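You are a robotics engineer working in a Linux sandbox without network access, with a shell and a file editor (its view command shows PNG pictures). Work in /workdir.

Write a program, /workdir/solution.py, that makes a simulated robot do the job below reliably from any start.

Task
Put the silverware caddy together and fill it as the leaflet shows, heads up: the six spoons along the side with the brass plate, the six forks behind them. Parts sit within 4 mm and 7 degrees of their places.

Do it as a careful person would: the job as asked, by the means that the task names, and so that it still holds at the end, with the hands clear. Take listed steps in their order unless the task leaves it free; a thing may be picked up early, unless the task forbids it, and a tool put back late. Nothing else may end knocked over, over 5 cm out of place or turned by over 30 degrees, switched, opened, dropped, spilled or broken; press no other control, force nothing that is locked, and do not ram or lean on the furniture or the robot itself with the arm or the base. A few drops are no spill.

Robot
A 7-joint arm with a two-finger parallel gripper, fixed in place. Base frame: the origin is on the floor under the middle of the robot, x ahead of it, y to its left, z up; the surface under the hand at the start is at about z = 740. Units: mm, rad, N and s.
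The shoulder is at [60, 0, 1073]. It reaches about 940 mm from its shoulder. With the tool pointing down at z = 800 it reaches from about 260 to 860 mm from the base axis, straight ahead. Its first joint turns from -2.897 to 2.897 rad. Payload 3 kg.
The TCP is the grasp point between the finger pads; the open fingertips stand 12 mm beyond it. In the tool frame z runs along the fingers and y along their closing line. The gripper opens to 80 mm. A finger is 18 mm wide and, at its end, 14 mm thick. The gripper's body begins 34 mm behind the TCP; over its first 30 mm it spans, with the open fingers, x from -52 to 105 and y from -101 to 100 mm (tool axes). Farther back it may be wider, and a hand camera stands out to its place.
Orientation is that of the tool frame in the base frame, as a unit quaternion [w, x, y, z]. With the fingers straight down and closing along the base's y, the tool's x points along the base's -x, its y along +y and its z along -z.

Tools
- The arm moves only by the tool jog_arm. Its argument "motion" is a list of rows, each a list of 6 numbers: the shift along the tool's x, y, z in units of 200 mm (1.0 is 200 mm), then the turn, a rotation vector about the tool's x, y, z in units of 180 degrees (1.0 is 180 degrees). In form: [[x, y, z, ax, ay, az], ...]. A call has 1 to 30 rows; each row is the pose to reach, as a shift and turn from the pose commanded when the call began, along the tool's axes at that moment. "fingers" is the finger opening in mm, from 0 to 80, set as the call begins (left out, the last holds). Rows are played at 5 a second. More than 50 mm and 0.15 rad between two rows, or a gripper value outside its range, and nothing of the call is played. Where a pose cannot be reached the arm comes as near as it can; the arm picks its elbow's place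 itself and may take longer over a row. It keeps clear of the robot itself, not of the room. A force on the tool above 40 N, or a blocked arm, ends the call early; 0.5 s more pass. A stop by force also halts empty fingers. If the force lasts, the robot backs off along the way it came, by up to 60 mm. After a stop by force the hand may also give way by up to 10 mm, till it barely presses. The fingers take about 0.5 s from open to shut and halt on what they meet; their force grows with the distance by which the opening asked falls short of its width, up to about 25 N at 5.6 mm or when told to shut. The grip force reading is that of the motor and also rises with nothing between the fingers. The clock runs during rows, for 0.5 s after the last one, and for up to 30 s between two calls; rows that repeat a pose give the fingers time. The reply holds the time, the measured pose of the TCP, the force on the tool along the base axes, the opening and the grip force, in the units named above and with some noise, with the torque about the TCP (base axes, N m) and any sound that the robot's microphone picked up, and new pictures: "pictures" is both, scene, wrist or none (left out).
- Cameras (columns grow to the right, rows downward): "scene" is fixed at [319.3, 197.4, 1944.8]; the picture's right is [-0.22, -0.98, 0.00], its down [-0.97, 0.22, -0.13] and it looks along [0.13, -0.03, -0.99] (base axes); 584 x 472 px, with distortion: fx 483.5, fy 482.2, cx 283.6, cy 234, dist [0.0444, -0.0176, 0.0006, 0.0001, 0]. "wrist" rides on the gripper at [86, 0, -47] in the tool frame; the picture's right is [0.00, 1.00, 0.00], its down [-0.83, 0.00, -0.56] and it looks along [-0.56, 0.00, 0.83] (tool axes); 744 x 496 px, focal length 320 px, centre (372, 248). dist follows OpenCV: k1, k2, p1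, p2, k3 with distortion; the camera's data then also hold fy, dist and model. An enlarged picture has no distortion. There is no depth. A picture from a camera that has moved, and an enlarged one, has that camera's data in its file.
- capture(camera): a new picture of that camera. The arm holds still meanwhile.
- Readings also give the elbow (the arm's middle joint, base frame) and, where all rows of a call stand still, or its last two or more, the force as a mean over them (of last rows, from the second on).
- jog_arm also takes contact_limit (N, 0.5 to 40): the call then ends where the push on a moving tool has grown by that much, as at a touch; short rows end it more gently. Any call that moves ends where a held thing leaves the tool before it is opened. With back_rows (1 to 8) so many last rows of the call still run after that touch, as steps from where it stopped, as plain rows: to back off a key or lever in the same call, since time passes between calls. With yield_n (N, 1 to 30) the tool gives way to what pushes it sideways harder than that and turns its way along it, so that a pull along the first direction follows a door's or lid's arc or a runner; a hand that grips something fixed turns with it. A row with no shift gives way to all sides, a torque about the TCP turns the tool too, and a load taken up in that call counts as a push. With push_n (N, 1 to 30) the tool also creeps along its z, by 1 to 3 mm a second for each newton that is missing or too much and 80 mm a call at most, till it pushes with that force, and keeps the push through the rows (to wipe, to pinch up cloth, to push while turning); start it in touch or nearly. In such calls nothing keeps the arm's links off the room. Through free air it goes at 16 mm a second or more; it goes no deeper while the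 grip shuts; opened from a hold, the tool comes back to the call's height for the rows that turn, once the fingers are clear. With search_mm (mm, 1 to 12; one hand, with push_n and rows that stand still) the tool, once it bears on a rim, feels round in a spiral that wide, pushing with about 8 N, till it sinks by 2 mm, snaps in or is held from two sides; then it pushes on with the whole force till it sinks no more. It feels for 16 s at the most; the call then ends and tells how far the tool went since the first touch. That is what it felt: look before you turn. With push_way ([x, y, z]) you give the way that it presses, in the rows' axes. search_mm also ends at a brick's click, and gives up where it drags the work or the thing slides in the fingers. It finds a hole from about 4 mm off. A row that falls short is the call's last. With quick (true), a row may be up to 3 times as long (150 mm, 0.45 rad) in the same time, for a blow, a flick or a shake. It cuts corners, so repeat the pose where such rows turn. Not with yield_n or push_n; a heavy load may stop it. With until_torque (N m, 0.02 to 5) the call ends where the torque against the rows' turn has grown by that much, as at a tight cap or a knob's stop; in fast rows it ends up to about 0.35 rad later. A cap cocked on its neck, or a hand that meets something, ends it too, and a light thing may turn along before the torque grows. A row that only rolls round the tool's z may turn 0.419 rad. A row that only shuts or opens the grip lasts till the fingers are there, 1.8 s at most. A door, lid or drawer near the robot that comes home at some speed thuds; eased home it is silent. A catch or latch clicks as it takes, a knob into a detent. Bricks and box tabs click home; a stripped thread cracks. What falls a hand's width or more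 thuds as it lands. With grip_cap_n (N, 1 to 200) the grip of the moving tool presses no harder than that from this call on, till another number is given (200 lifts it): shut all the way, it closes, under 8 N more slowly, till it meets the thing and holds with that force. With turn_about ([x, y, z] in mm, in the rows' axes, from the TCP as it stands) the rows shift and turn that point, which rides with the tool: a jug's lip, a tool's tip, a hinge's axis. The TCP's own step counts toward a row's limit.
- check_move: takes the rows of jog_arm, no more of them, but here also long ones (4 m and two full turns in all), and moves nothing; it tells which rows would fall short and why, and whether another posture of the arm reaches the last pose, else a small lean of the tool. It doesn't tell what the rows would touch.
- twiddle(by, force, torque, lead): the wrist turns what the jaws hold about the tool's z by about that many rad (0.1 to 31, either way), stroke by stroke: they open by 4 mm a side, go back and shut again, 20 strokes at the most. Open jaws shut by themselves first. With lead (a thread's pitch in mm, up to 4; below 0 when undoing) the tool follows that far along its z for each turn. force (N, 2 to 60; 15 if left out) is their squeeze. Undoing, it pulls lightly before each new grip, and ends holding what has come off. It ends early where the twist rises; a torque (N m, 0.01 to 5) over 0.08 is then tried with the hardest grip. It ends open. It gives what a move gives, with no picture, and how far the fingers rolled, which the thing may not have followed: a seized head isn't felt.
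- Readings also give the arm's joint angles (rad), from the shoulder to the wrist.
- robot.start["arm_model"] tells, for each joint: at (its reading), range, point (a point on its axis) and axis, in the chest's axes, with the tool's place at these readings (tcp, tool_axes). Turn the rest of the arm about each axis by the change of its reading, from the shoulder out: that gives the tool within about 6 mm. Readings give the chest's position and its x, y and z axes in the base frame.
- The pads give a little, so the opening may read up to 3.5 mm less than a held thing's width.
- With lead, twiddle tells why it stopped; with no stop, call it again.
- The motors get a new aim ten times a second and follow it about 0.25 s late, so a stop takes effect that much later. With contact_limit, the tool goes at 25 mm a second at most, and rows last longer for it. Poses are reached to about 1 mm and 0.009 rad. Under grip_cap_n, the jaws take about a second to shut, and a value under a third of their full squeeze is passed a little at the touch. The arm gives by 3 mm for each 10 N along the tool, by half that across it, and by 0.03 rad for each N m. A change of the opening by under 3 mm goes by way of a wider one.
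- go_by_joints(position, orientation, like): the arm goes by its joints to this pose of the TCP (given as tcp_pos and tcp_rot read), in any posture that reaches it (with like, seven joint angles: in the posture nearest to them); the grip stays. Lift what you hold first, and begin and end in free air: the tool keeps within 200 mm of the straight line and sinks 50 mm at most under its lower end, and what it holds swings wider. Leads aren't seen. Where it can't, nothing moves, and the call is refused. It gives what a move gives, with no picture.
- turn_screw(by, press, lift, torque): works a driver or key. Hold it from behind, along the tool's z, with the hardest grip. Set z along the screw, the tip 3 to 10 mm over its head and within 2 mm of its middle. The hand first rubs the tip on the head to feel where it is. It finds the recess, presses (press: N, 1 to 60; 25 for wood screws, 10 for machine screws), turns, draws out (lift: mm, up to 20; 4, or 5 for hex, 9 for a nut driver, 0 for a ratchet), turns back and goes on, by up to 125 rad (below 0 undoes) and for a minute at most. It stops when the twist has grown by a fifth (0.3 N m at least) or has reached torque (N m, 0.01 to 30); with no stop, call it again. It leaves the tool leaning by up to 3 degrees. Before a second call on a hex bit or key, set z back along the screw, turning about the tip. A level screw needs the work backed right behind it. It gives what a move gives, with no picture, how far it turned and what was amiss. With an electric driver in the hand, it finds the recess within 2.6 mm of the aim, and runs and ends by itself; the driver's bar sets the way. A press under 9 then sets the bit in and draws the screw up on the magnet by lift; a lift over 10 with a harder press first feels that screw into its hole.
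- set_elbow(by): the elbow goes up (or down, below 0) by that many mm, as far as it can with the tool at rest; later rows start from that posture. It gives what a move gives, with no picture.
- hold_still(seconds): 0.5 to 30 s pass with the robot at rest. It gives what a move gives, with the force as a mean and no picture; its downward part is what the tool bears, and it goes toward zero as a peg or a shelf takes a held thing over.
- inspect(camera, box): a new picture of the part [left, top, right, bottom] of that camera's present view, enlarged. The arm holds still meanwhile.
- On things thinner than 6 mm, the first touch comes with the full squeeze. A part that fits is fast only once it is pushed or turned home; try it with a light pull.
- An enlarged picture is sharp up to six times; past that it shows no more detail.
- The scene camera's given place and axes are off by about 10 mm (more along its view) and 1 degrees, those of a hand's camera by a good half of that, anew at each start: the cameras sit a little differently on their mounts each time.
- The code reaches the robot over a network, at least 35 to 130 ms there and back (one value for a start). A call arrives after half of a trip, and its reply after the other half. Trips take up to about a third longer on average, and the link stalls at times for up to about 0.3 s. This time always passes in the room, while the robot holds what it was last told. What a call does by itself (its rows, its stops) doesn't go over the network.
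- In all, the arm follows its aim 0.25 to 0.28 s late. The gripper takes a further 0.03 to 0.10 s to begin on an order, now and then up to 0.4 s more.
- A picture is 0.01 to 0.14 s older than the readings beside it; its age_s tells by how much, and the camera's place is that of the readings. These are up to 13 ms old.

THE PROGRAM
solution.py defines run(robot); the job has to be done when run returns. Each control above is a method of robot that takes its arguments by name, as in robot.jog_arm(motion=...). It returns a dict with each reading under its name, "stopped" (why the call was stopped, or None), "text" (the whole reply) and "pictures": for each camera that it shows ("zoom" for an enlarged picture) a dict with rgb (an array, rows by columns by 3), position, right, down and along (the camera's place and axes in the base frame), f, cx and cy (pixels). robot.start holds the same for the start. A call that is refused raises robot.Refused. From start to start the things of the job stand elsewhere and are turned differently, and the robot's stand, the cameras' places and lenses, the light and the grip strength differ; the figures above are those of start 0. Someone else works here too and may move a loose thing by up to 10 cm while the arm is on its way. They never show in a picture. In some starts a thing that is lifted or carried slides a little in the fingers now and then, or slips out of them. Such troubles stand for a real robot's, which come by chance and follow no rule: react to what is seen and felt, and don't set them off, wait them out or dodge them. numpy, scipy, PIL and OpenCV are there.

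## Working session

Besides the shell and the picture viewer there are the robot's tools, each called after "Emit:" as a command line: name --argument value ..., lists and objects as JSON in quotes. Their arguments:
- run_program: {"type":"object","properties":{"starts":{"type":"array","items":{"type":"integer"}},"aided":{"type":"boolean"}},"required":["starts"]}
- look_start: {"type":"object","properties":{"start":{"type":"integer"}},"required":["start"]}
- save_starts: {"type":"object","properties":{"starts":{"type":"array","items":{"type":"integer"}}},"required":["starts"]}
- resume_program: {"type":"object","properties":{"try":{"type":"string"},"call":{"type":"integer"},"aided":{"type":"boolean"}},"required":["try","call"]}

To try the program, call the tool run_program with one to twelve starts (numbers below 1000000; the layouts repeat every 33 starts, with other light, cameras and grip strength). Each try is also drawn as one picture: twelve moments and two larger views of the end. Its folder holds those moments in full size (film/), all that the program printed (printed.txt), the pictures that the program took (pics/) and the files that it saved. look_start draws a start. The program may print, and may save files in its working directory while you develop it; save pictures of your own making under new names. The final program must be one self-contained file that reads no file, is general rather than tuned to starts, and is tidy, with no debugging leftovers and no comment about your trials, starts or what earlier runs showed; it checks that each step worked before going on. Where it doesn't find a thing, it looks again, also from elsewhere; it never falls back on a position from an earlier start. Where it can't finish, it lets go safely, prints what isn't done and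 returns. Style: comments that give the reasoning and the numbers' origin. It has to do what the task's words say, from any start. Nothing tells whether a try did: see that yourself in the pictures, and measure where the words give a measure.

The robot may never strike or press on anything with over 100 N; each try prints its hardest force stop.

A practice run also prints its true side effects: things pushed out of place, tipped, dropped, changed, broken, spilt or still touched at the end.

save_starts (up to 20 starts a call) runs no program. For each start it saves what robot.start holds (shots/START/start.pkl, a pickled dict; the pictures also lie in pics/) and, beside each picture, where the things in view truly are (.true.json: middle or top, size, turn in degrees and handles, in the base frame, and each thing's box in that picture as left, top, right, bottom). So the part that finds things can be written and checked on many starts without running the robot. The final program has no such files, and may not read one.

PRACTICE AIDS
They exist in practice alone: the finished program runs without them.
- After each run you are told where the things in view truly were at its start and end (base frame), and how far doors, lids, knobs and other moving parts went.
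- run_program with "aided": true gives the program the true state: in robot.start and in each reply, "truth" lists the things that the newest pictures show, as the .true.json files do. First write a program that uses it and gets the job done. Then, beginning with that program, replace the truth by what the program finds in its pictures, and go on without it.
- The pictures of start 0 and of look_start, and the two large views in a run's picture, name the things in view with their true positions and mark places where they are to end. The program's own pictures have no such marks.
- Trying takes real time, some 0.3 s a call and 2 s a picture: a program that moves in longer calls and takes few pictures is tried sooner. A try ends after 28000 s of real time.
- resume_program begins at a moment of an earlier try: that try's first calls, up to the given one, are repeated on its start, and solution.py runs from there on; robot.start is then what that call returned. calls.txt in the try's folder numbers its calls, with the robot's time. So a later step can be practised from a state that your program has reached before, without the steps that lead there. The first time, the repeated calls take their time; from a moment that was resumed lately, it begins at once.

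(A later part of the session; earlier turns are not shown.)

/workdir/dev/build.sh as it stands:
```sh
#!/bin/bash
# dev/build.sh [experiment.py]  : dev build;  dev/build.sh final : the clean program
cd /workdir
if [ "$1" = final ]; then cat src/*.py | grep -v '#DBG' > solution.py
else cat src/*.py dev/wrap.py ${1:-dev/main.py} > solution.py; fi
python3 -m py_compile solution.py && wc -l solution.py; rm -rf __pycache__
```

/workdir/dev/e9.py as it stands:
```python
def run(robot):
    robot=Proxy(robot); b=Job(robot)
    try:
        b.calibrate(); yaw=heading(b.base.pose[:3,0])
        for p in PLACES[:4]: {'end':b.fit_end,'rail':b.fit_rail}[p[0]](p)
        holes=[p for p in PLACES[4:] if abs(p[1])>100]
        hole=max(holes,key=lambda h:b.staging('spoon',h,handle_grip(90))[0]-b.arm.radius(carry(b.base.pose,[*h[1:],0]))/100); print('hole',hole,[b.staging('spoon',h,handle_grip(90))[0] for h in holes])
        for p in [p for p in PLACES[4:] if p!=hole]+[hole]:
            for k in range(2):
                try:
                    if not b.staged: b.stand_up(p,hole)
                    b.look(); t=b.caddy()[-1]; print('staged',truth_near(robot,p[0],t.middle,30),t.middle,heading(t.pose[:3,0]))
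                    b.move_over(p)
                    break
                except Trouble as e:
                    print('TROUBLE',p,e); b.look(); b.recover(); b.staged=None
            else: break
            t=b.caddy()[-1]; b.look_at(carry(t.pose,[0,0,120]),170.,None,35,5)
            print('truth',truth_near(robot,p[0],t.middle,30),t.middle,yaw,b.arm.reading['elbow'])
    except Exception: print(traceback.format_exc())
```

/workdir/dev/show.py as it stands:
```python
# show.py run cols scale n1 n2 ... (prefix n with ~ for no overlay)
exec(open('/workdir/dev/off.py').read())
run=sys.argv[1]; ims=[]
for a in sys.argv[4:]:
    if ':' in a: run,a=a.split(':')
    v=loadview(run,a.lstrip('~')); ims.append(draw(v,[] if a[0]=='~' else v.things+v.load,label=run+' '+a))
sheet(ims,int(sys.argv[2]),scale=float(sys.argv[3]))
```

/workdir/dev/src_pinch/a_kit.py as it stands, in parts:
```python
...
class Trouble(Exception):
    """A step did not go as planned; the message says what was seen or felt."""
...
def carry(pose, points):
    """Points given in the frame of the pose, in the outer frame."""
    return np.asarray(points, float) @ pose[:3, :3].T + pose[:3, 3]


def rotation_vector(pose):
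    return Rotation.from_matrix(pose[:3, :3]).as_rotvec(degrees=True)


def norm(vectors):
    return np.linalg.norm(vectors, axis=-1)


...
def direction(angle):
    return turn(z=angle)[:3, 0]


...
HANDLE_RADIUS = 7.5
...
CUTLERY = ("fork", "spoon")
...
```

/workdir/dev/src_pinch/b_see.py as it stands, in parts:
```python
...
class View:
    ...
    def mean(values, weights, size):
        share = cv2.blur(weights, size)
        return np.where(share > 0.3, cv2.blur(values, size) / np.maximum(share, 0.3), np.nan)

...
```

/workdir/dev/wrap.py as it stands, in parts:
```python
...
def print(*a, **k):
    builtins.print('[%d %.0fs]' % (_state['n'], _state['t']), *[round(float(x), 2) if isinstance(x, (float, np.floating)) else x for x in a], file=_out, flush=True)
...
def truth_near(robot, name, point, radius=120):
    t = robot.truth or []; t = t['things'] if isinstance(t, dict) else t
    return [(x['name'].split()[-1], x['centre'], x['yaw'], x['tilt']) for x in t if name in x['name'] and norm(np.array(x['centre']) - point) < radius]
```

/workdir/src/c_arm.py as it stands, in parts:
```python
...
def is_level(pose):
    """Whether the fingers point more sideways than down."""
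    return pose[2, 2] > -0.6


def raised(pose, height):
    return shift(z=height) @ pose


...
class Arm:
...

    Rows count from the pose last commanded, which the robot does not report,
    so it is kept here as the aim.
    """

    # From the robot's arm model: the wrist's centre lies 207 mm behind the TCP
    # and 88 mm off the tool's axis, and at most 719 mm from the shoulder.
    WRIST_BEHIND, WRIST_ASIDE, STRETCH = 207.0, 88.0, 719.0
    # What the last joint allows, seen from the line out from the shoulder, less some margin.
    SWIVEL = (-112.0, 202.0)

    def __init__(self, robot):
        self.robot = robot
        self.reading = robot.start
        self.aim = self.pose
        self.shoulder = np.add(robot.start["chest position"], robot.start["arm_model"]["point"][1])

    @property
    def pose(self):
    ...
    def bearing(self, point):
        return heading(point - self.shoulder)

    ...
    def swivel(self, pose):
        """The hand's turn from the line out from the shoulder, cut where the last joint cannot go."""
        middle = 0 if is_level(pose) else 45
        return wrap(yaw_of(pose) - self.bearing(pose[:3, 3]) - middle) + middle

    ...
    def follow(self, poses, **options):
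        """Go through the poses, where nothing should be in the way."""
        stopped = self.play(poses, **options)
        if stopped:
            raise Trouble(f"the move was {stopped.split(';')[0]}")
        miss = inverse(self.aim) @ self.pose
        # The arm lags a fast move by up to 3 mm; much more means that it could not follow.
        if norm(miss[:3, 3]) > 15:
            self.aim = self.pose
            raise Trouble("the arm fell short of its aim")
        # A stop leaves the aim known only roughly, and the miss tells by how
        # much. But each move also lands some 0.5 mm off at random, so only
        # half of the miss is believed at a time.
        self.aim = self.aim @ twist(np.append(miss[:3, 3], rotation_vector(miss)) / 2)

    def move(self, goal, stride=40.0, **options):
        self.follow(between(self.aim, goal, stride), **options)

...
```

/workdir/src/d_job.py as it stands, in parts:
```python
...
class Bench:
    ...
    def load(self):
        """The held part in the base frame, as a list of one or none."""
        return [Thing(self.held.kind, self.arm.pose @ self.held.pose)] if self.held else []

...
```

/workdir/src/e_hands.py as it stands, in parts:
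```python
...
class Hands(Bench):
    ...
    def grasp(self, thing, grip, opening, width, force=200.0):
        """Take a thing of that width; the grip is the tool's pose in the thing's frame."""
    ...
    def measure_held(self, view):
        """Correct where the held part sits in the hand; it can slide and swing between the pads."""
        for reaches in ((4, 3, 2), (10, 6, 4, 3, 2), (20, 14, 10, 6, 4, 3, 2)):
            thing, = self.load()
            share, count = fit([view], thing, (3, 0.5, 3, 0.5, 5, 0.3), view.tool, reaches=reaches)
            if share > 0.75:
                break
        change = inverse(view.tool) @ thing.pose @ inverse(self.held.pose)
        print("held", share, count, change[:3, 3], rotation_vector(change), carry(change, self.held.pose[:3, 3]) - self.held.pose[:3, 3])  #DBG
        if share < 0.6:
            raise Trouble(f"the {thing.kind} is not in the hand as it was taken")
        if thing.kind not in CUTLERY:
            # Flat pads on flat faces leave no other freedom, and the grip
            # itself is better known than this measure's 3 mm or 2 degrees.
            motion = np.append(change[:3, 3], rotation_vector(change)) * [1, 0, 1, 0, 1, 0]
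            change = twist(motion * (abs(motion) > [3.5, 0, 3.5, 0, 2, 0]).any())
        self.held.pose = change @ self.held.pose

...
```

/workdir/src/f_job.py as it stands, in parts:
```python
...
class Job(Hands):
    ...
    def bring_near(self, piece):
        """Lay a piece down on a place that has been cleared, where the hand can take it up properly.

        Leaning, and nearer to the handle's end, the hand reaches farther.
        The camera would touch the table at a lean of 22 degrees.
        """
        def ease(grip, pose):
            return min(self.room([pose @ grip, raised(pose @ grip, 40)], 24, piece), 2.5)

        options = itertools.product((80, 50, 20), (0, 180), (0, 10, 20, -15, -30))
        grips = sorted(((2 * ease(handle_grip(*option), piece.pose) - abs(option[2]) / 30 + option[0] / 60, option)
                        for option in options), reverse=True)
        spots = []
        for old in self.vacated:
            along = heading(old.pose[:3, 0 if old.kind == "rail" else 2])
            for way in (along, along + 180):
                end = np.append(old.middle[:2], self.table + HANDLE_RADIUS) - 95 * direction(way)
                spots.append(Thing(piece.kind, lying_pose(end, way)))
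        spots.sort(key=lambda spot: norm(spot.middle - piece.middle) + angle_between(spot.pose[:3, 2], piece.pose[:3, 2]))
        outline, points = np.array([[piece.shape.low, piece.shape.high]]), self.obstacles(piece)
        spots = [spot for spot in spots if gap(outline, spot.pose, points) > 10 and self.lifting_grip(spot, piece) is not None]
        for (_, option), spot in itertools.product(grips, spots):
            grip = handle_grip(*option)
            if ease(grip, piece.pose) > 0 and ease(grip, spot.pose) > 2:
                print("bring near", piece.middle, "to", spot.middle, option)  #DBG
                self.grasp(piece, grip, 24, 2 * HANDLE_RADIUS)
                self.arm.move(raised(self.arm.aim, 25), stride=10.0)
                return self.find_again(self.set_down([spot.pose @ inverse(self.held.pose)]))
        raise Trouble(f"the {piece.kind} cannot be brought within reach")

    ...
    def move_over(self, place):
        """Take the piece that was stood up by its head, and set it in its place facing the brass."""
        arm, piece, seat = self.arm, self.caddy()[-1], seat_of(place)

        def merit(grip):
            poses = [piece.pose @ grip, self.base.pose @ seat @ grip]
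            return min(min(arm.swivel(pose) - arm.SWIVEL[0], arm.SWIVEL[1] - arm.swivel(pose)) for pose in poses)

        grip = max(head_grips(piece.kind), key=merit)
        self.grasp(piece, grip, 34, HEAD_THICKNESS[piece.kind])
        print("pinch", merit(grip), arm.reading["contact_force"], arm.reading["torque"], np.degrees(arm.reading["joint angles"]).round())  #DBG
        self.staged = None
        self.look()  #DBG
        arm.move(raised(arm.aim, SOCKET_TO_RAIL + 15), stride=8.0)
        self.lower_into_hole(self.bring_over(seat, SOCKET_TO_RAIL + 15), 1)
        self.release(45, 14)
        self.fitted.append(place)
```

```bash
cd /workdir; python3 - <<'E'
import re
p='src/c_arm.py'; s=open(p).read()
s=s.replace('''    # What the last joint allows, seen from the line out from the shoulder, less some margin.
    SWIVEL = (-112.0, 202.0)
''','''    # The hand's turn from the line out from the shoulder. The last joint allows
    # -119 to 209 degrees, and the elbow swings aside for some 20 more.
    SWIVEL = (-112.0, 230.0)
''')
s=s.replace("middle = 0 if is_level(pose) else 45","middle = 0 if is_level(pose) else np.mean(self.SWIVEL)")
s=s.replace('''        if norm(miss[:3, 3]) > 15:
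''','''        if norm(miss[:3, 3]) > 15 or norm(rotation_vector(miss)) > 4:
''')
s=s.replace('''    def move(self, goal, stride=40.0, **options):''','''    def raise_elbow(self):
        """Bring the elbow back up if it has swung aside; rows leave it wherever it has got to."""
        wrist = carry(self.aim, [0, 0, -self.WRIST_BEHIND])
        if abs((self.reading["elbow"] - self.shoulder) @ direction(self.bearing(wrist) + 90)) > 70:
            self.reading = self.robot.set_elbow(by=200.0)

    def move(self, goal, stride=40.0, **options):''')
open(p,'w').write(s)
p='src/f_job.py'; s=open(p).read()
s=s.replace('''        self.grasp(piece, grip, 24, 2 * HANDLE_RADIUS)
        self.arm.move(raised(self.arm.aim, 25), stride=10.0)
        goal =''','''        self.arm.raise_elbow()
        self.grasp(piece, grip, 24, 2 * HANDLE_RADIUS)
        self.arm.move(raised(self.arm.aim, 25), stride=10.0)
        goal =''')
s=s.replace('''        self.grasp(piece, grip, 34, HEAD''','''        self.grasp(piece, grip, 34, HEAD''')
open(p,'w').write(s)
E
python3 dev/sim.py 1 11; dev/build.sh dev/e9.py
```

```text
1 35s [(-3.3, -88), (-3.3, 88), (np.float64(13.1), -16), (np.float64(13.3), 16)] f:15/24/193 f:15/24/199 f:15/24/202 f:15/24/201 f:15/24/198 f:15/24/191 s:15/24/228 s:15/24/228 s:15/24/228 s:15/24/228 s>50:13/16/229 -:8/24/228
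11 27s [(15.0, -160), (np.float64(7.7), 152), (-2.0, 48), (-2.0, 56)] f:15/-160/191 f:14/-152/203 f:14/-152/213 f:14/-152/220 f:14/-152/223 s:14/-152/141 s:14/-152/155 s:14/-152/167 s:14/-152/176 s:14/-152/183 -:14/-152/186 f:14/-152/176
1542 solution.py
```

Emit:
run_program --starts '[1,2,11]' --aided true

```text
start 1: the program ran to its end; ended at 339 s after 104 calls; force stops 0; side effects: none; picture: runs/019_start1/film.png
truly, at the start (base frame, mm): slate caddy base middle [483.0, 418.0, 753.0], turned -45.0 degrees; pine tree end middle [307.0, 408.0, 813.0], turned -50.0 degrees; pine tree end middle [395.0, 299.0, 813.0], turned -28.0 degrees; caddy rail middle [295.0, 544.0, 746.0], turned 45.0 degrees; caddy rail middle [593.0, 251.0, 746.0], turned 45.0 degrees; bistro fork middle [227.0, 557.0, 747.0], turned -47.0 degrees; bistro fork middle [182.0, 582.0, 747.0], turned -45.0 degrees; bistro fork middle [155.0, 619.0, 747.0], turned -45.0 degrees; bistro fork middle [116.0, 640.0, 747.0], turned -46.0 degrees; bistro fork middle [85.0, 680.0, 747.0], turned -43.0 degrees; bistro fork middle [41.0, 758.0, 747.0], turned -41.0 degrees; bistro spoon middle [614.0, 201.0, 747.0], turned -45.0 degrees; bistro spoon middle [623.0, 138.0, 747.0], turned -43.0 degrees; bistro spoon middle [662.0, 108.0, 747.0], turned -45.0 degrees; bistro spoon middle [688.0, 64.0, 747.0], turned -46.0 degrees; bistro spoon middle [723.0, 39.0, 747.0], turned -43.0 degrees
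truly, at the end (base frame, mm): slate caddy base middle [483.0, 418.0, 753.0], turned -45.0 degrees; pine tree end middle [587.0, 314.0, 818.0], turned 45.0 degrees; caddy rail middle [459.0, 394.0, 824.0], turned 135.0 degrees; caddy rail middle [508.0, 442.0, 824.0], turned 135.0 degrees; bistro fork middle [228.0, 557.0, 747.0], turned -47.0 degrees; bistro fork middle [182.0, 582.0, 747.0], turned -45.0 degrees; bistro fork middle [155.0, 619.0, 747.0], turned -45.0 degrees; bistro fork middle [116.0, 640.0, 747.0], turned -46.0 degrees; bistro fork middle [85.0, 680.0, 747.0], turned -43.0 degrees; bistro fork middle [41.0, 758.0, 747.0], turned -41.0 degrees; bistro spoon middle [614.0, 201.0, 747.0], turned -45.0 degrees; bistro spoon middle [623.0, 138.0, 747.0], turned -43.0 degrees; bistro spoon middle [662.0, 108.0, 747.0], turned -45.0 degrees; bistro spoon middle [688.0, 64.0, 747.0], turned -46.0 degrees; bistro spoon middle [723.0, 39.0, 747.0], turned -43.0 degrees; bistro spoon middle [781.0, -36.0, 747.0], turned -50.0 degrees

start 2: the program ran to its end; ended at 288 s after 99 calls; force stops 0; side effects: none; picture: runs/019_start2/film.png
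truly, at the start (base frame, mm): slate caddy base middle [560.0, 534.0, 753.0], turned -46.0 degrees; pine tree end middle [429.0, 474.0, 813.0], turned -78.0 degrees; pine tree end middle [482.0, 344.0, 813.0], turned -73.0 degrees; caddy rail middle [353.0, 616.0, 746.0], turned 45.0 degrees; caddy rail middle [673.0, 344.0, 746.0], turned 48.0 degrees; bistro fork middle [295.0, 628.0, 747.0], turned -49.0 degrees; bistro fork middle [280.0, 681.0, 747.0], turned -44.0 degrees; bistro fork middle [225.0, 689.0, 747.0], turned -45.0 degrees; bistro fork middle [193.0, 719.0, 747.0], turned -47.0 degrees; bistro fork middle [156.0, 751.0, 747.0], turned -43.0 degrees; bistro fork middle [99.0, 808.0, 747.0], turned -40.0 degrees; bistro spoon middle [656.0, 234.0, 747.0], turned -46.0 degrees; bistro spoon middle [694.0, 209.0, 747.0], turned -43.0 degrees; bistro spoon middle [733.0, 179.0, 747.0], turned -45.0 degrees; bistro spoon middle [759.0, 135.0, 747.0], turned -46.0 degrees; bistro spoon middle [793.0, 110.0, 747.0], turned -43.0 degrees
truly, at the end (base frame, mm): slate caddy base middle [560.0, 534.0, 753.0], turned -46.0 degrees; pine tree end middle [458.0, 640.0, 818.0], turned -136.0 degrees; pine tree end middle [662.0, 429.0, 818.0], turned -136.0 degrees; caddy rail middle [535.0, 511.0, 824.0], turned 134.0 degrees; caddy rail middle [585.0, 558.0, 824.0], turned 134.0 degrees; bistro fork middle [294.0, 630.0, 747.0], turned -49.0 degrees; bistro fork middle [280.0, 681.0, 747.0], turned -44.0 degrees; bistro fork middle [225.0, 689.0, 747.0], turned -45.0 degrees; bistro fork middle [193.0, 719.0, 747.0], turned -47.0 degrees; bistro fork middle [156.0, 751.0, 747.0], turned -43.0 degrees; bistro fork middle [99.0, 808.0, 747.0], turned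 -40.0 degrees; bistro spoon middle [656.0, 234.0, 747.0], turned -46.0 degrees; bistro spoon middle [694.0, 209.0, 747.0], turned -43.0 degrees; bistro spoon middle [733.0, 179.0, 747.0], turned -45.0 degrees; bistro spoon middle [759.0, 135.0, 747.0], turned -46.0 degrees; bistro spoon middle [793.0, 110.0, 747.0], turned -43.0 degrees

start 11: the program ran to its end; ended at 319 s after 106 calls; force stops 0; side effects: none; picture: runs/019_start11/film.png
truly, at the start (base frame, mm): slate caddy base middle [450.0, 409.0, 753.0], turned 150.0 degrees; pine tree end middle [252.0, 344.0, 813.0], turned -59.0 degrees; pine tree end middle [399.0, 244.0, 813.0], turned -38.0 degrees; caddy rail middle [310.0, 567.0, 746.0], turned 45.0 degrees; caddy rail middle [570.0, 224.0, 746.0], turned 43.0 degrees; bistro fork middle [186.0, 520.0, 747.0], turned -47.0 degrees; bistro fork middle [145.0, 549.0, 747.0], turned -43.0 degrees; bistro fork middle [119.0, 583.0, 747.0], turned -45.0 degrees; bistro fork middle [87.0, 611.0, 747.0], turned -44.0 degrees; bistro fork middle [37.0, 631.0, 747.0], turned -43.0 degrees; bistro fork middle [56.0, 752.0, 747.0], turned -42.0 degrees; bistro spoon middle [553.0, 129.0, 747.0], turned -46.0 degrees; bistro spoon middle [587.0, 103.0, 747.0], turned -43.0 degrees; bistro spoon middle [627.0, 72.0, 747.0], turned -45.0 degrees; bistro spoon middle [653.0, 29.0, 747.0], turned -46.0 degrees; bistro spoon middle [687.0, 3.0, 747.0], turned -43.0 degrees
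truly, at the end (base frame, mm): slate caddy base middle [450.0, 409.0, 753.0], turned 150.0 degrees; pine tree end middle [322.0, 482.0, 818.0], turned -120.0 degrees; pine tree end middle [577.0, 336.0, 818.0], turned -120.0 degrees; caddy rail middle [467.0, 437.0, 824.0], turned 150.0 degrees; caddy rail middle [432.0, 379.0, 824.0], turned 150.0 degrees; bistro fork middle [183.0, 519.0, 747.0], turned -48.0 degrees; bistro fork middle [145.0, 549.0, 747.0], turned -43.0 degrees; bistro fork middle [119.0, 583.0, 747.0], turned -45.0 degrees; bistro fork middle [87.0, 611.0, 747.0], turned -44.0 degrees; bistro fork middle [37.0, 631.0, 747.0], turned -43.0 degrees; bistro fork middle [56.0, 752.0, 747.0], turned -42.0 degrees; bistro spoon middle [553.0, 129.0, 747.0], turned -46.0 degrees; bistro spoon middle [587.0, 103.0, 747.0], turned -43.0 degrees; bistro spoon middle [627.0, 72.0, 747.0], turned -45.0 degrees; bistro spoon middle [653.0, 29.0, 747.0], turned -46.0 degrees; bistro spoon middle [687.0, 3.0, 747.0], turned -43.0 degrees
```

```bash
cd /workdir; for s in 1 2 11; do echo == $s; grep -A30 "confirm ('rail', 0.0, -34" runs/019_start$s/out.txt | cut -c1-250; done; tail -22 runs/019_start1/calls.log | cut -c1-260
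```

```text
== 1
[70 206s] confirm ('rail', 0.0, -34.0) 0.91 402 [0.44 0.34 0.  ]
[70 206s] hole ('spoon', 110.0, -34.0) [-3.335986066331081, -3.3359860663311167, np.float64(13.158266994543547), np.float64(13.255234652887294)]
[71 217s] stand fork [227.39 558.19 747.9 ] [ 0.   -7.38 90.  ] 14.62 24.0
[75 232s] grasp fork 14.1 [-0.52 -0.21 -0.5 ]
[79 251s] held 0.29 28 [-0.05  0.   -0.17] [ 0.  -0.3  0. ] [-0.16  0.   -0.63]
[79 251s] TROUBLE ('fork', -110.0, 34.0) the fork is not in the hand as it was taken
[88 282s] stand fork [227.24 557.6  747.9 ] [ 0.   -7.38 90.  ] 14.62 24.0
[92 296s] grasp fork 14.3 [-0.3  -0.02  1.29]
[96 316s] held 0.32 28 [ 0.08  0.05 -0.14] [-0.02 -0.14 -0.02] [ 0.02  0.1  -0.35]
[96 316s] TROUBLE ('fork', -110.0, 34.0) the fork is not in the hand as it was taken
== 2
[69 192s] confirm ('rail', 0.0, -34.0) 0.93 402 [-0.4   0.26  0.  ]
[69 192s] hole ('spoon', -110.0, -34.0) [-12.250627071897043, -8.666442531814141, np.float64(14.709111355577614), np.float64(13.198795042296135)]
[70 201s] stand fork [295.15 628.48 747.8 ] [ 0.   -7.38 90.  ] 15.0 -24.0
[74 214s] grasp fork 13.9 [-0.28  0.25  0.47]
[77 225s] held 0.09 33 [-0.04 -0.01  0.03] [-0.   -0.02  0.  ] [-0.04 -0.01 -0.  ]
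[77 225s] TROUBLE ('fork', -110.0, 34.0) the fork is not in the hand as it was taken
[85 248s] stand fork [294.54 629.57 747.8 ] [ 0.   -7.38 90.  ] 15.0 -24.0
[89 261s] grasp fork 14.1 [-0.98  0.23  0.29]
[92 272s] held 0.14 35 [-0.28 -0.06 -0.87] [ 0.01 -4.01  0.04] [-1.69 -0.12 -7.1 ]
[92 272s] TROUBLE ('fork', -110.0, 34.0) the fork is not in the hand as it was taken
== 11
[70 196s] confirm ('rail', 0.0, -34.0) 0.9 379 [-0.47 -0.37  0.  ]
[70 196s] hole ('fork', -110.0, 34.0) [15.0, np.float64(7.6724916352062875), -2.0, -2.0]
[71 206s] stand fork [186.11 519.73 747.9 ] [ 0.   -7.38 90.  ] 15.0 -160.0
[76 220s] grasp fork 14.2 [ 0.52  0.33 -0.28]
[80 237s] held 0.08 37 [ 0.21  0.24 -0.65] [-0.06  0.49 -0.08] [0.41 0.39 0.08]
[80 237s] TROUBLE ('fork', -66.0, 34.0) the fork is not in the hand as it was taken
[89 266s] stand fork [186.15 519.7  747.9 ] [ 0.   -7.38 90.  ] 15.0 -160.0
[94 280s] grasp fork 14.1 [-0.07  0.95  0.23]
[98 297s] held 0.12 32 [ 0.57 -0.35 -1.01] [ 0.05 -3.92  0.12] [-0.8  -0.56 -7.04]
[98 297s] TROUBLE ('fork', -66.0, 34.0) the fork is not in the hand as it was taken
83 jog_arm 30 {} -> 268.2 [222.9, 554.4, 862.6] [0.031, 0.925, 0.37, -0.08] F [0.9, 0.2, 0.2] T [0.01, -0.05, 0.05] w 14.1 37.4  
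84 jog_arm 4 {} -> 269.7 [223.6, 553.9, 786.4] [0.032, 0.925, 0.369, -0.081] F [0.1, 0.23, -0.96] T [0.0, 0.0, -0.02] w 14.1 36.5  
85 jog_arm 11 {'contact_limit': 3.0} -> 272.9 [224.5, 554.6, 754.6] [0.032, 0.925, 0.369, -0.081] F [1.0, 0.9, 0.7] T [0.01, 0.01, 0.01] w 14.1 37.9 stopped in row 11: the force on the tool changed by as much as was ask {'stopped in row 11': "the force on the 
86 jog_arm 3 {'fingers': 22.1, 'grip_cap_n': 200.0} -> 274.1 [223.5, 554.6, 754.7] [0.032, 0.925, 0.369, -0.081] F [0.08, 0.04, 0.12] T [0.05, 0.04, 0.02] w 22.0 0.1  
87 jog_arm 2 {} -> 275.2 [227.3, 557.9, 784.9] [0.032, 0.925, 0.369, -0.081] F [-0.5, 0.5, 0.4] T [0.01, -0.02, -0.01] w 22.0 0.1  
88 jog_arm 28 {'fingers': 80.0, 'grip_cap_n': 200.0, 'pictures': 'wrist'} -> 281.9 [221.6, 556.9, 924.8] [-0.022, -0.598, 0.801, -0.016] F [0.22, 0.26, 0.25] T [0.01, -0.01, -0.04] w 80.0 0.0  
89 jog_arm 28 {'fingers': 24.0, 'grip_cap_n': 200.0} -> 291.5 [224.3, 553.2, 792.1] [0.034, 0.925, 0.369, -0.08] F [0.41, 0.02, -0.59] T [-0.02, 0.0, -0.03] w 24.5 0.0  
90 jog_arm 3 {} -> 292.7 [223.7, 553.6, 772.8] [0.031, 0.925, 0.369, -0.082] F [-0.2, 0.3, 0.5] T [0.01, 0.0, -0.01] w 24.5 0.1  
91 jog_arm 6 {'contact_limit': 3.0} -> 294.6 [223.7, 554.8, 756.6] [0.03, 0.925, 0.369, -0.083] F [-0.5, 0.4, 0.0] T [-0.02, 0.0, 0.02] w 24.5 0.1  
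92 jog_arm 3 {'fingers': 0.0, 'grip_cap_n': 200.0} -> 296.1 [224.0, 554.5, 756.5] [0.032, 0.925, 0.369, -0.081] F [-0.17, 0.0, -0.12] T [0.0, -0.03, 0.0] w 14.3 36.9  
93 jog_arm 3 {} -> 297.4 [224.0, 555.0, 780.6] [0.032, 0.926, 0.368, -0.081] F [-0.4, 0.3, -0.4] T [0.0, 0.03, -0.01] w 14.3 37.1  
94 jog_arm 30 {} -> 307.0 [319.2, 488.9, 981.3] [-0.15, -0.593, 0.783, -0.114] F [0.1, -0.8, 0.0] T [0.0, -0.01, 0.02] w 14.3 37.0  
95 jog_arm 30 {} -> 313.7 [524.7, 319.3, 981.0] [-0.378, 0.621, 0.471, 0.5] F [-0.2, -1.4, -0.2] T [-0.01, 0.02, 0.03] w 14.3 37.0  
96 jog_arm 6 {'pictures': 'wrist'} -> 315.5 [533.3, 308.6, 936.8] [-0.364, 0.631, 0.435, 0.529] F [0.04, 0.02, -0.97] T [0.01, -0.03, -0.02] w 14.3 37.0  
97 jog_arm 1 {'pictures': 'wrist'} -> 316.5 [533.3, 308.6, 936.9] [-0.364, 0.631, 0.435, 0.529] F [0.33, -0.03, -0.46] T [-0.02, 0.02, -0.01] w 14.3 36.9  
98 jog_arm 4 {} -> 318.0 [533.0, 308.6, 961.0] [-0.364, 0.631, 0.435, 0.529] F [-0.1, -0.1, -0.6] T [0.0, 0.03, -0.01] w 14.3 37.1  
99 jog_arm 30 {} -> 326.0 [331.2, 480.4, 976.9] [-0.198, -0.445, 0.867, -0.103] F [0.2, -0.1, -0.5] T [0.02, 0.02, 0.01] w 14.3 37.1  
100 jog_arm 30 {} -> 332.7 [223.6, 554.8, 862.9] [0.03, 0.926, 0.367, -0.081] F [0.0, 0.8, -0.9] T [0.01, 0.01, 0.02] w 14.3 37.0  
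101 jog_arm 4 {} -> 334.1 [223.8, 556.7, 785.4] [0.03, 0.926, 0.367, -0.081] F [-0.02, 0.51, -0.87] T [0.01, -0.03, 0.01] w 14.3 37.2  
102 jog_arm 10 {'contact_limit': 3.0} -> 336.8 [225.1, 554.5, 757.2] [0.031, 0.925, 0.371, -0.082] F [0.4, 0.3, -0.9] T [0.04, 0.01, 0.01] w 14.3 36.7  
103 jog_arm 3 {'fingers': 22.3, 'grip_cap_n': 200.0} -> 338.3 [225.1, 554.4, 757.2] [0.031, 0.925, 0.371, -0.082] F [0.07, -0.12, -0.14] T [-0.01, 0.01, -0.02] w 22.0 0.0  
104 jog_arm 2 {} -> 339.3 [228.0, 557.6, 785.3] [0.03, 0.925, 0.371, -0.081] F [0.1, -0.5, -0.2] T [0.0, 0.01, 0.01] w 22.0 0.2  
```

```bash
cd /workdir; python3 dev/show.py 019_start1 2 1 79 ~79 019_start2:77 019_start11:~80
```

```text
(no output)
```

View /workdir/dev/m.png

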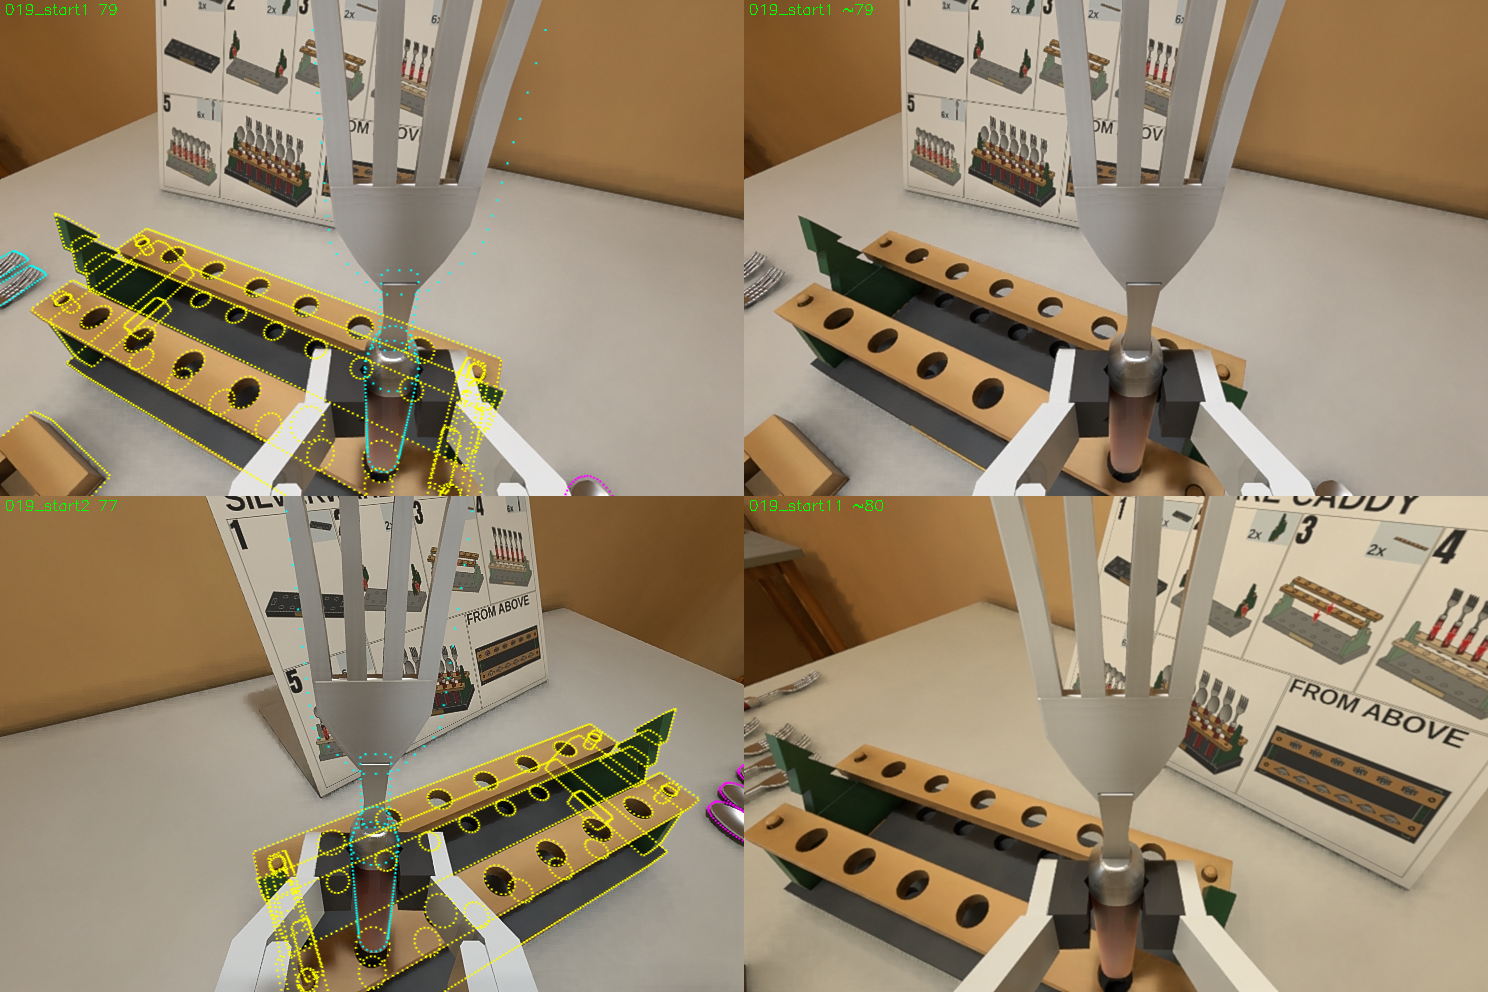

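```bash
cd /workdir; python3 - <<'E'
p='src/e_hands.py'; s=open(p).read()
s=s.replace('''        if share < 0.6:
            raise Trouble(f"the {thing.kind} is not in the hand as it was taken")
''','''        if thing.kind in CUTLERY: return print("  truth", truth_near(self.arm.robot, thing.kind, self.load()[0].middle, 40), self.load()[0].middle)  #DBG
        if share < 0.6:
            raise Trouble(f"the {thing.kind} is not in the hand as it was taken")
''')
open(p,'w').write(s)
E
dev/build.sh dev/e9.py
```

```text
1543 solution.py
```

Emit:
run_program --starts '[1,2,11]' --aided true

```text
start 1: the program ran to its end; ended at 890 s after 314 calls; force stops 0; side effects: none; picture: runs/020_start1/film.png
truly, at the start (base frame, mm): slate caddy base middle [483.0, 418.0, 753.0], turned -45.0 degrees; pine tree end middle [307.0, 408.0, 813.0], turned -50.0 degrees; pine tree end middle [395.0, 299.0, 813.0], turned -28.0 degrees; caddy rail middle [295.0, 544.0, 746.0], turned 45.0 degrees; caddy rail middle [593.0, 251.0, 746.0], turned 45.0 degrees; bistro fork middle [227.0, 557.0, 747.0], turned -47.0 degrees; bistro fork middle [182.0, 582.0, 747.0], turned -45.0 degrees; bistro fork middle [155.0, 619.0, 747.0], turned -45.0 degrees; bistro fork middle [116.0, 640.0, 747.0], turned -46.0 degrees; bistro fork middle [85.0, 680.0, 747.0], turned -43.0 degrees; bistro fork middle [41.0, 758.0, 747.0], turned -41.0 degrees; bistro spoon middle [614.0, 201.0, 747.0], turned -45.0 degrees; bistro spoon middle [623.0, 138.0, 747.0], turned -43.0 degrees; bistro spoon middle [662.0, 108.0, 747.0], turned -45.0 degrees; bistro spoon middle [688.0, 64.0, 747.0], turned -46.0 degrees; bistro spoon middle [723.0, 39.0, 747.0], turned -43.0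 degrees
truly, at the end (base frame, mm): slate caddy base middle [483.0, 418.0, 753.0], turned -45.0 degrees; pine tree end middle [379.0, 522.0, 818.0], turned -135.0 degrees; pine tree end middle [587.0, 314.0, 818.0], turned 45.0 degrees; caddy rail middle [458.0, 394.0, 824.0], turned 135.0 degrees; caddy rail middle [507.0, 442.0, 824.0], turned 135.0 degrees; bistro fork middle [431.0, 520.0, 850.0], turned -45.0 degrees; bistro fork middle [461.0, 490.0, 850.0], turned -45.0 degrees; bistro fork middle [490.0, 457.0, 850.0], turned -45.0 degrees; bistro fork middle [521.0, 426.0, 850.0], turned -45.0 degrees; bistro fork middle [553.0, 396.0, 850.0], turned -45.0 degrees; bistro fork middle [42.0, 758.0, 747.0], turned -42.0 degrees; bistro spoon middle [614.0, 201.0, 747.0], turned -45.0 degrees; bistro spoon middle [623.0, 138.0, 747.0], turned -43.0 degrees; bistro spoon middle [662.0, 108.0, 747.0], turned -45.0 degrees; bistro spoon middle [688.0, 64.0, 747.0], turned -46.0 degrees; bistro spoon middle [723.0, 39.0, 747.0], turned -43.0 degrees

start 2: the program ran to its end; ended at 129 s after 41 calls; force stops 0; side effects: caddy rail2 is still touched; picture: runs/020_start2/film.png
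truly, at the start (base frame, mm): slate caddy base middle [560.0, 534.0, 753.0], turned -46.0 degrees; pine tree end middle [429.0, 474.0, 813.0], turned -78.0 degrees; pine tree end middle [482.0, 344.0, 813.0], turned -73.0 degrees; caddy rail middle [353.0, 616.0, 746.0], turned 45.0 degrees; caddy rail middle [673.0, 344.0, 746.0], turned 48.0 degrees; bistro fork middle [295.0, 628.0, 747.0], turned -49.0 degrees; bistro fork middle [280.0, 681.0, 747.0], turned -44.0 degrees; bistro fork middle [225.0, 689.0, 747.0], turned -45.0 degrees; bistro fork middle [193.0, 719.0, 747.0], turned -47.0 degrees; bistro fork middle [156.0, 751.0, 747.0], turned -43.0 degrees; bistro fork middle [99.0, 808.0, 747.0], turned -40.0 degrees; bistro spoon middle [656.0, 234.0, 747.0], turned -46.0 degrees; bistro spoon middle [694.0, 209.0, 747.0], turned -43.0 degrees; bistro spoon middle [733.0, 179.0, 747.0], turned -45.0 degrees; bistro spoon middle [759.0, 135.0, 747.0], turned -46.0 degrees; bistro spoon middle [793.0, 110.0, 747.0], turned -43.0 degrees
truly, at the end (base frame, mm): slate caddy base middle [560.0, 534.0, 753.0], turned -46.0 degrees; pine tree end middle [457.0, 640.0, 818.0], turned -136.0 degrees; pine tree end middle [662.0, 428.0, 818.0], turned -136.0 degrees; caddy rail middle [353.0, 616.0, 746.0], turned 45.0 degrees; caddy rail middle [718.0, 373.0, 746.0], turned 48.0 degrees; bistro fork middle [295.0, 628.0, 747.0], turned -49.0 degrees; bistro fork middle [280.0, 681.0, 747.0], turned -44.0 degrees; bistro fork middle [225.0, 689.0, 747.0], turned -45.0 degrees; bistro fork middle [193.0, 719.0, 747.0], turned -47.0 degrees; bistro fork middle [156.0, 751.0, 747.0], turned -43.0 degrees; bistro fork middle [99.0, 808.0, 747.0], turned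 -40.0 degrees; bistro spoon middle [656.0, 234.0, 747.0], turned -46.0 degrees; bistro spoon middle [694.0, 209.0, 747.0], turned -43.0 degrees; bistro spoon middle [733.0, 179.0, 747.0], turned -45.0 degrees; bistro spoon middle [759.0, 135.0, 747.0], turned -46.0 degrees; bistro spoon middle [793.0, 110.0, 747.0], turned -43.0 degrees

start 11: the program ran to its end; ended at 113 s after 36 calls; force stops 0; side effects: caddy end1 is still touched; picture: runs/020_start11/film.png
truly, at the start (base frame, mm): slate caddy base middle [450.0, 409.0, 753.0], turned 150.0 degrees; pine tree end middle [252.0, 344.0, 813.0], turned -59.0 degrees; pine tree end middle [399.0, 244.0, 813.0], turned -38.0 degrees; caddy rail middle [310.0, 567.0, 746.0], turned 45.0 degrees; caddy rail middle [570.0, 224.0, 746.0], turned 43.0 degrees; bistro fork middle [186.0, 520.0, 747.0], turned -47.0 degrees; bistro fork middle [145.0, 549.0, 747.0], turned -43.0 degrees; bistro fork middle [119.0, 583.0, 747.0], turned -45.0 degrees; bistro fork middle [87.0, 611.0, 747.0], turned -44.0 degrees; bistro fork middle [37.0, 631.0, 747.0], turned -43.0 degrees; bistro fork middle [56.0, 752.0, 747.0], turned -42.0 degrees; bistro spoon middle [553.0, 129.0, 747.0], turned -46.0 degrees; bistro spoon middle [587.0, 103.0, 747.0], turned -43.0 degrees; bistro spoon middle [627.0, 72.0, 747.0], turned -45.0 degrees; bistro spoon middle [653.0, 29.0, 747.0], turned -46.0 degrees; bistro spoon middle [687.0, 3.0, 747.0], turned -43.0 degrees
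truly, at the end (base frame, mm): slate caddy base middle [450.0, 409.0, 753.0], turned 150.0 degrees; pine tree end middle [298.0, 451.0, 842.0], turned -115.0 degrees; pine tree end middle [578.0, 336.0, 818.0], turned -120.0 degrees; caddy rail middle [310.0, 567.0, 746.0], turned 45.0 degrees; caddy rail middle [570.0, 224.0, 746.0], turned 43.0 degrees; bistro fork middle [186.0, 520.0, 747.0], turned -47.0 degrees; bistro fork middle [145.0, 549.0, 747.0], turned -43.0 degrees; bistro fork middle [119.0, 583.0, 747.0], turned -45.0 degrees; bistro fork middle [87.0, 611.0, 747.0], turned -44.0 degrees; bistro fork middle [37.0, 631.0, 747.0], turned -43.0 degrees; bistro fork middle [56.0, 752.0, 747.0], turned -42.0 degrees; bistro spoon middle [553.0, 129.0, 747.0], turned -46.0 degrees; bistro spoon middle [587.0, 103.0, 747.0], turned -43.0 degrees; bistro spoon middle [627.0, 72.0, 747.0], turned -45.0 degrees; bistro spoon middle [653.0, 29.0, 747.0], turned -46.0 degrees; bistro spoon middle [687.0, 3.0, 747.0], turned -43.0 degrees
```

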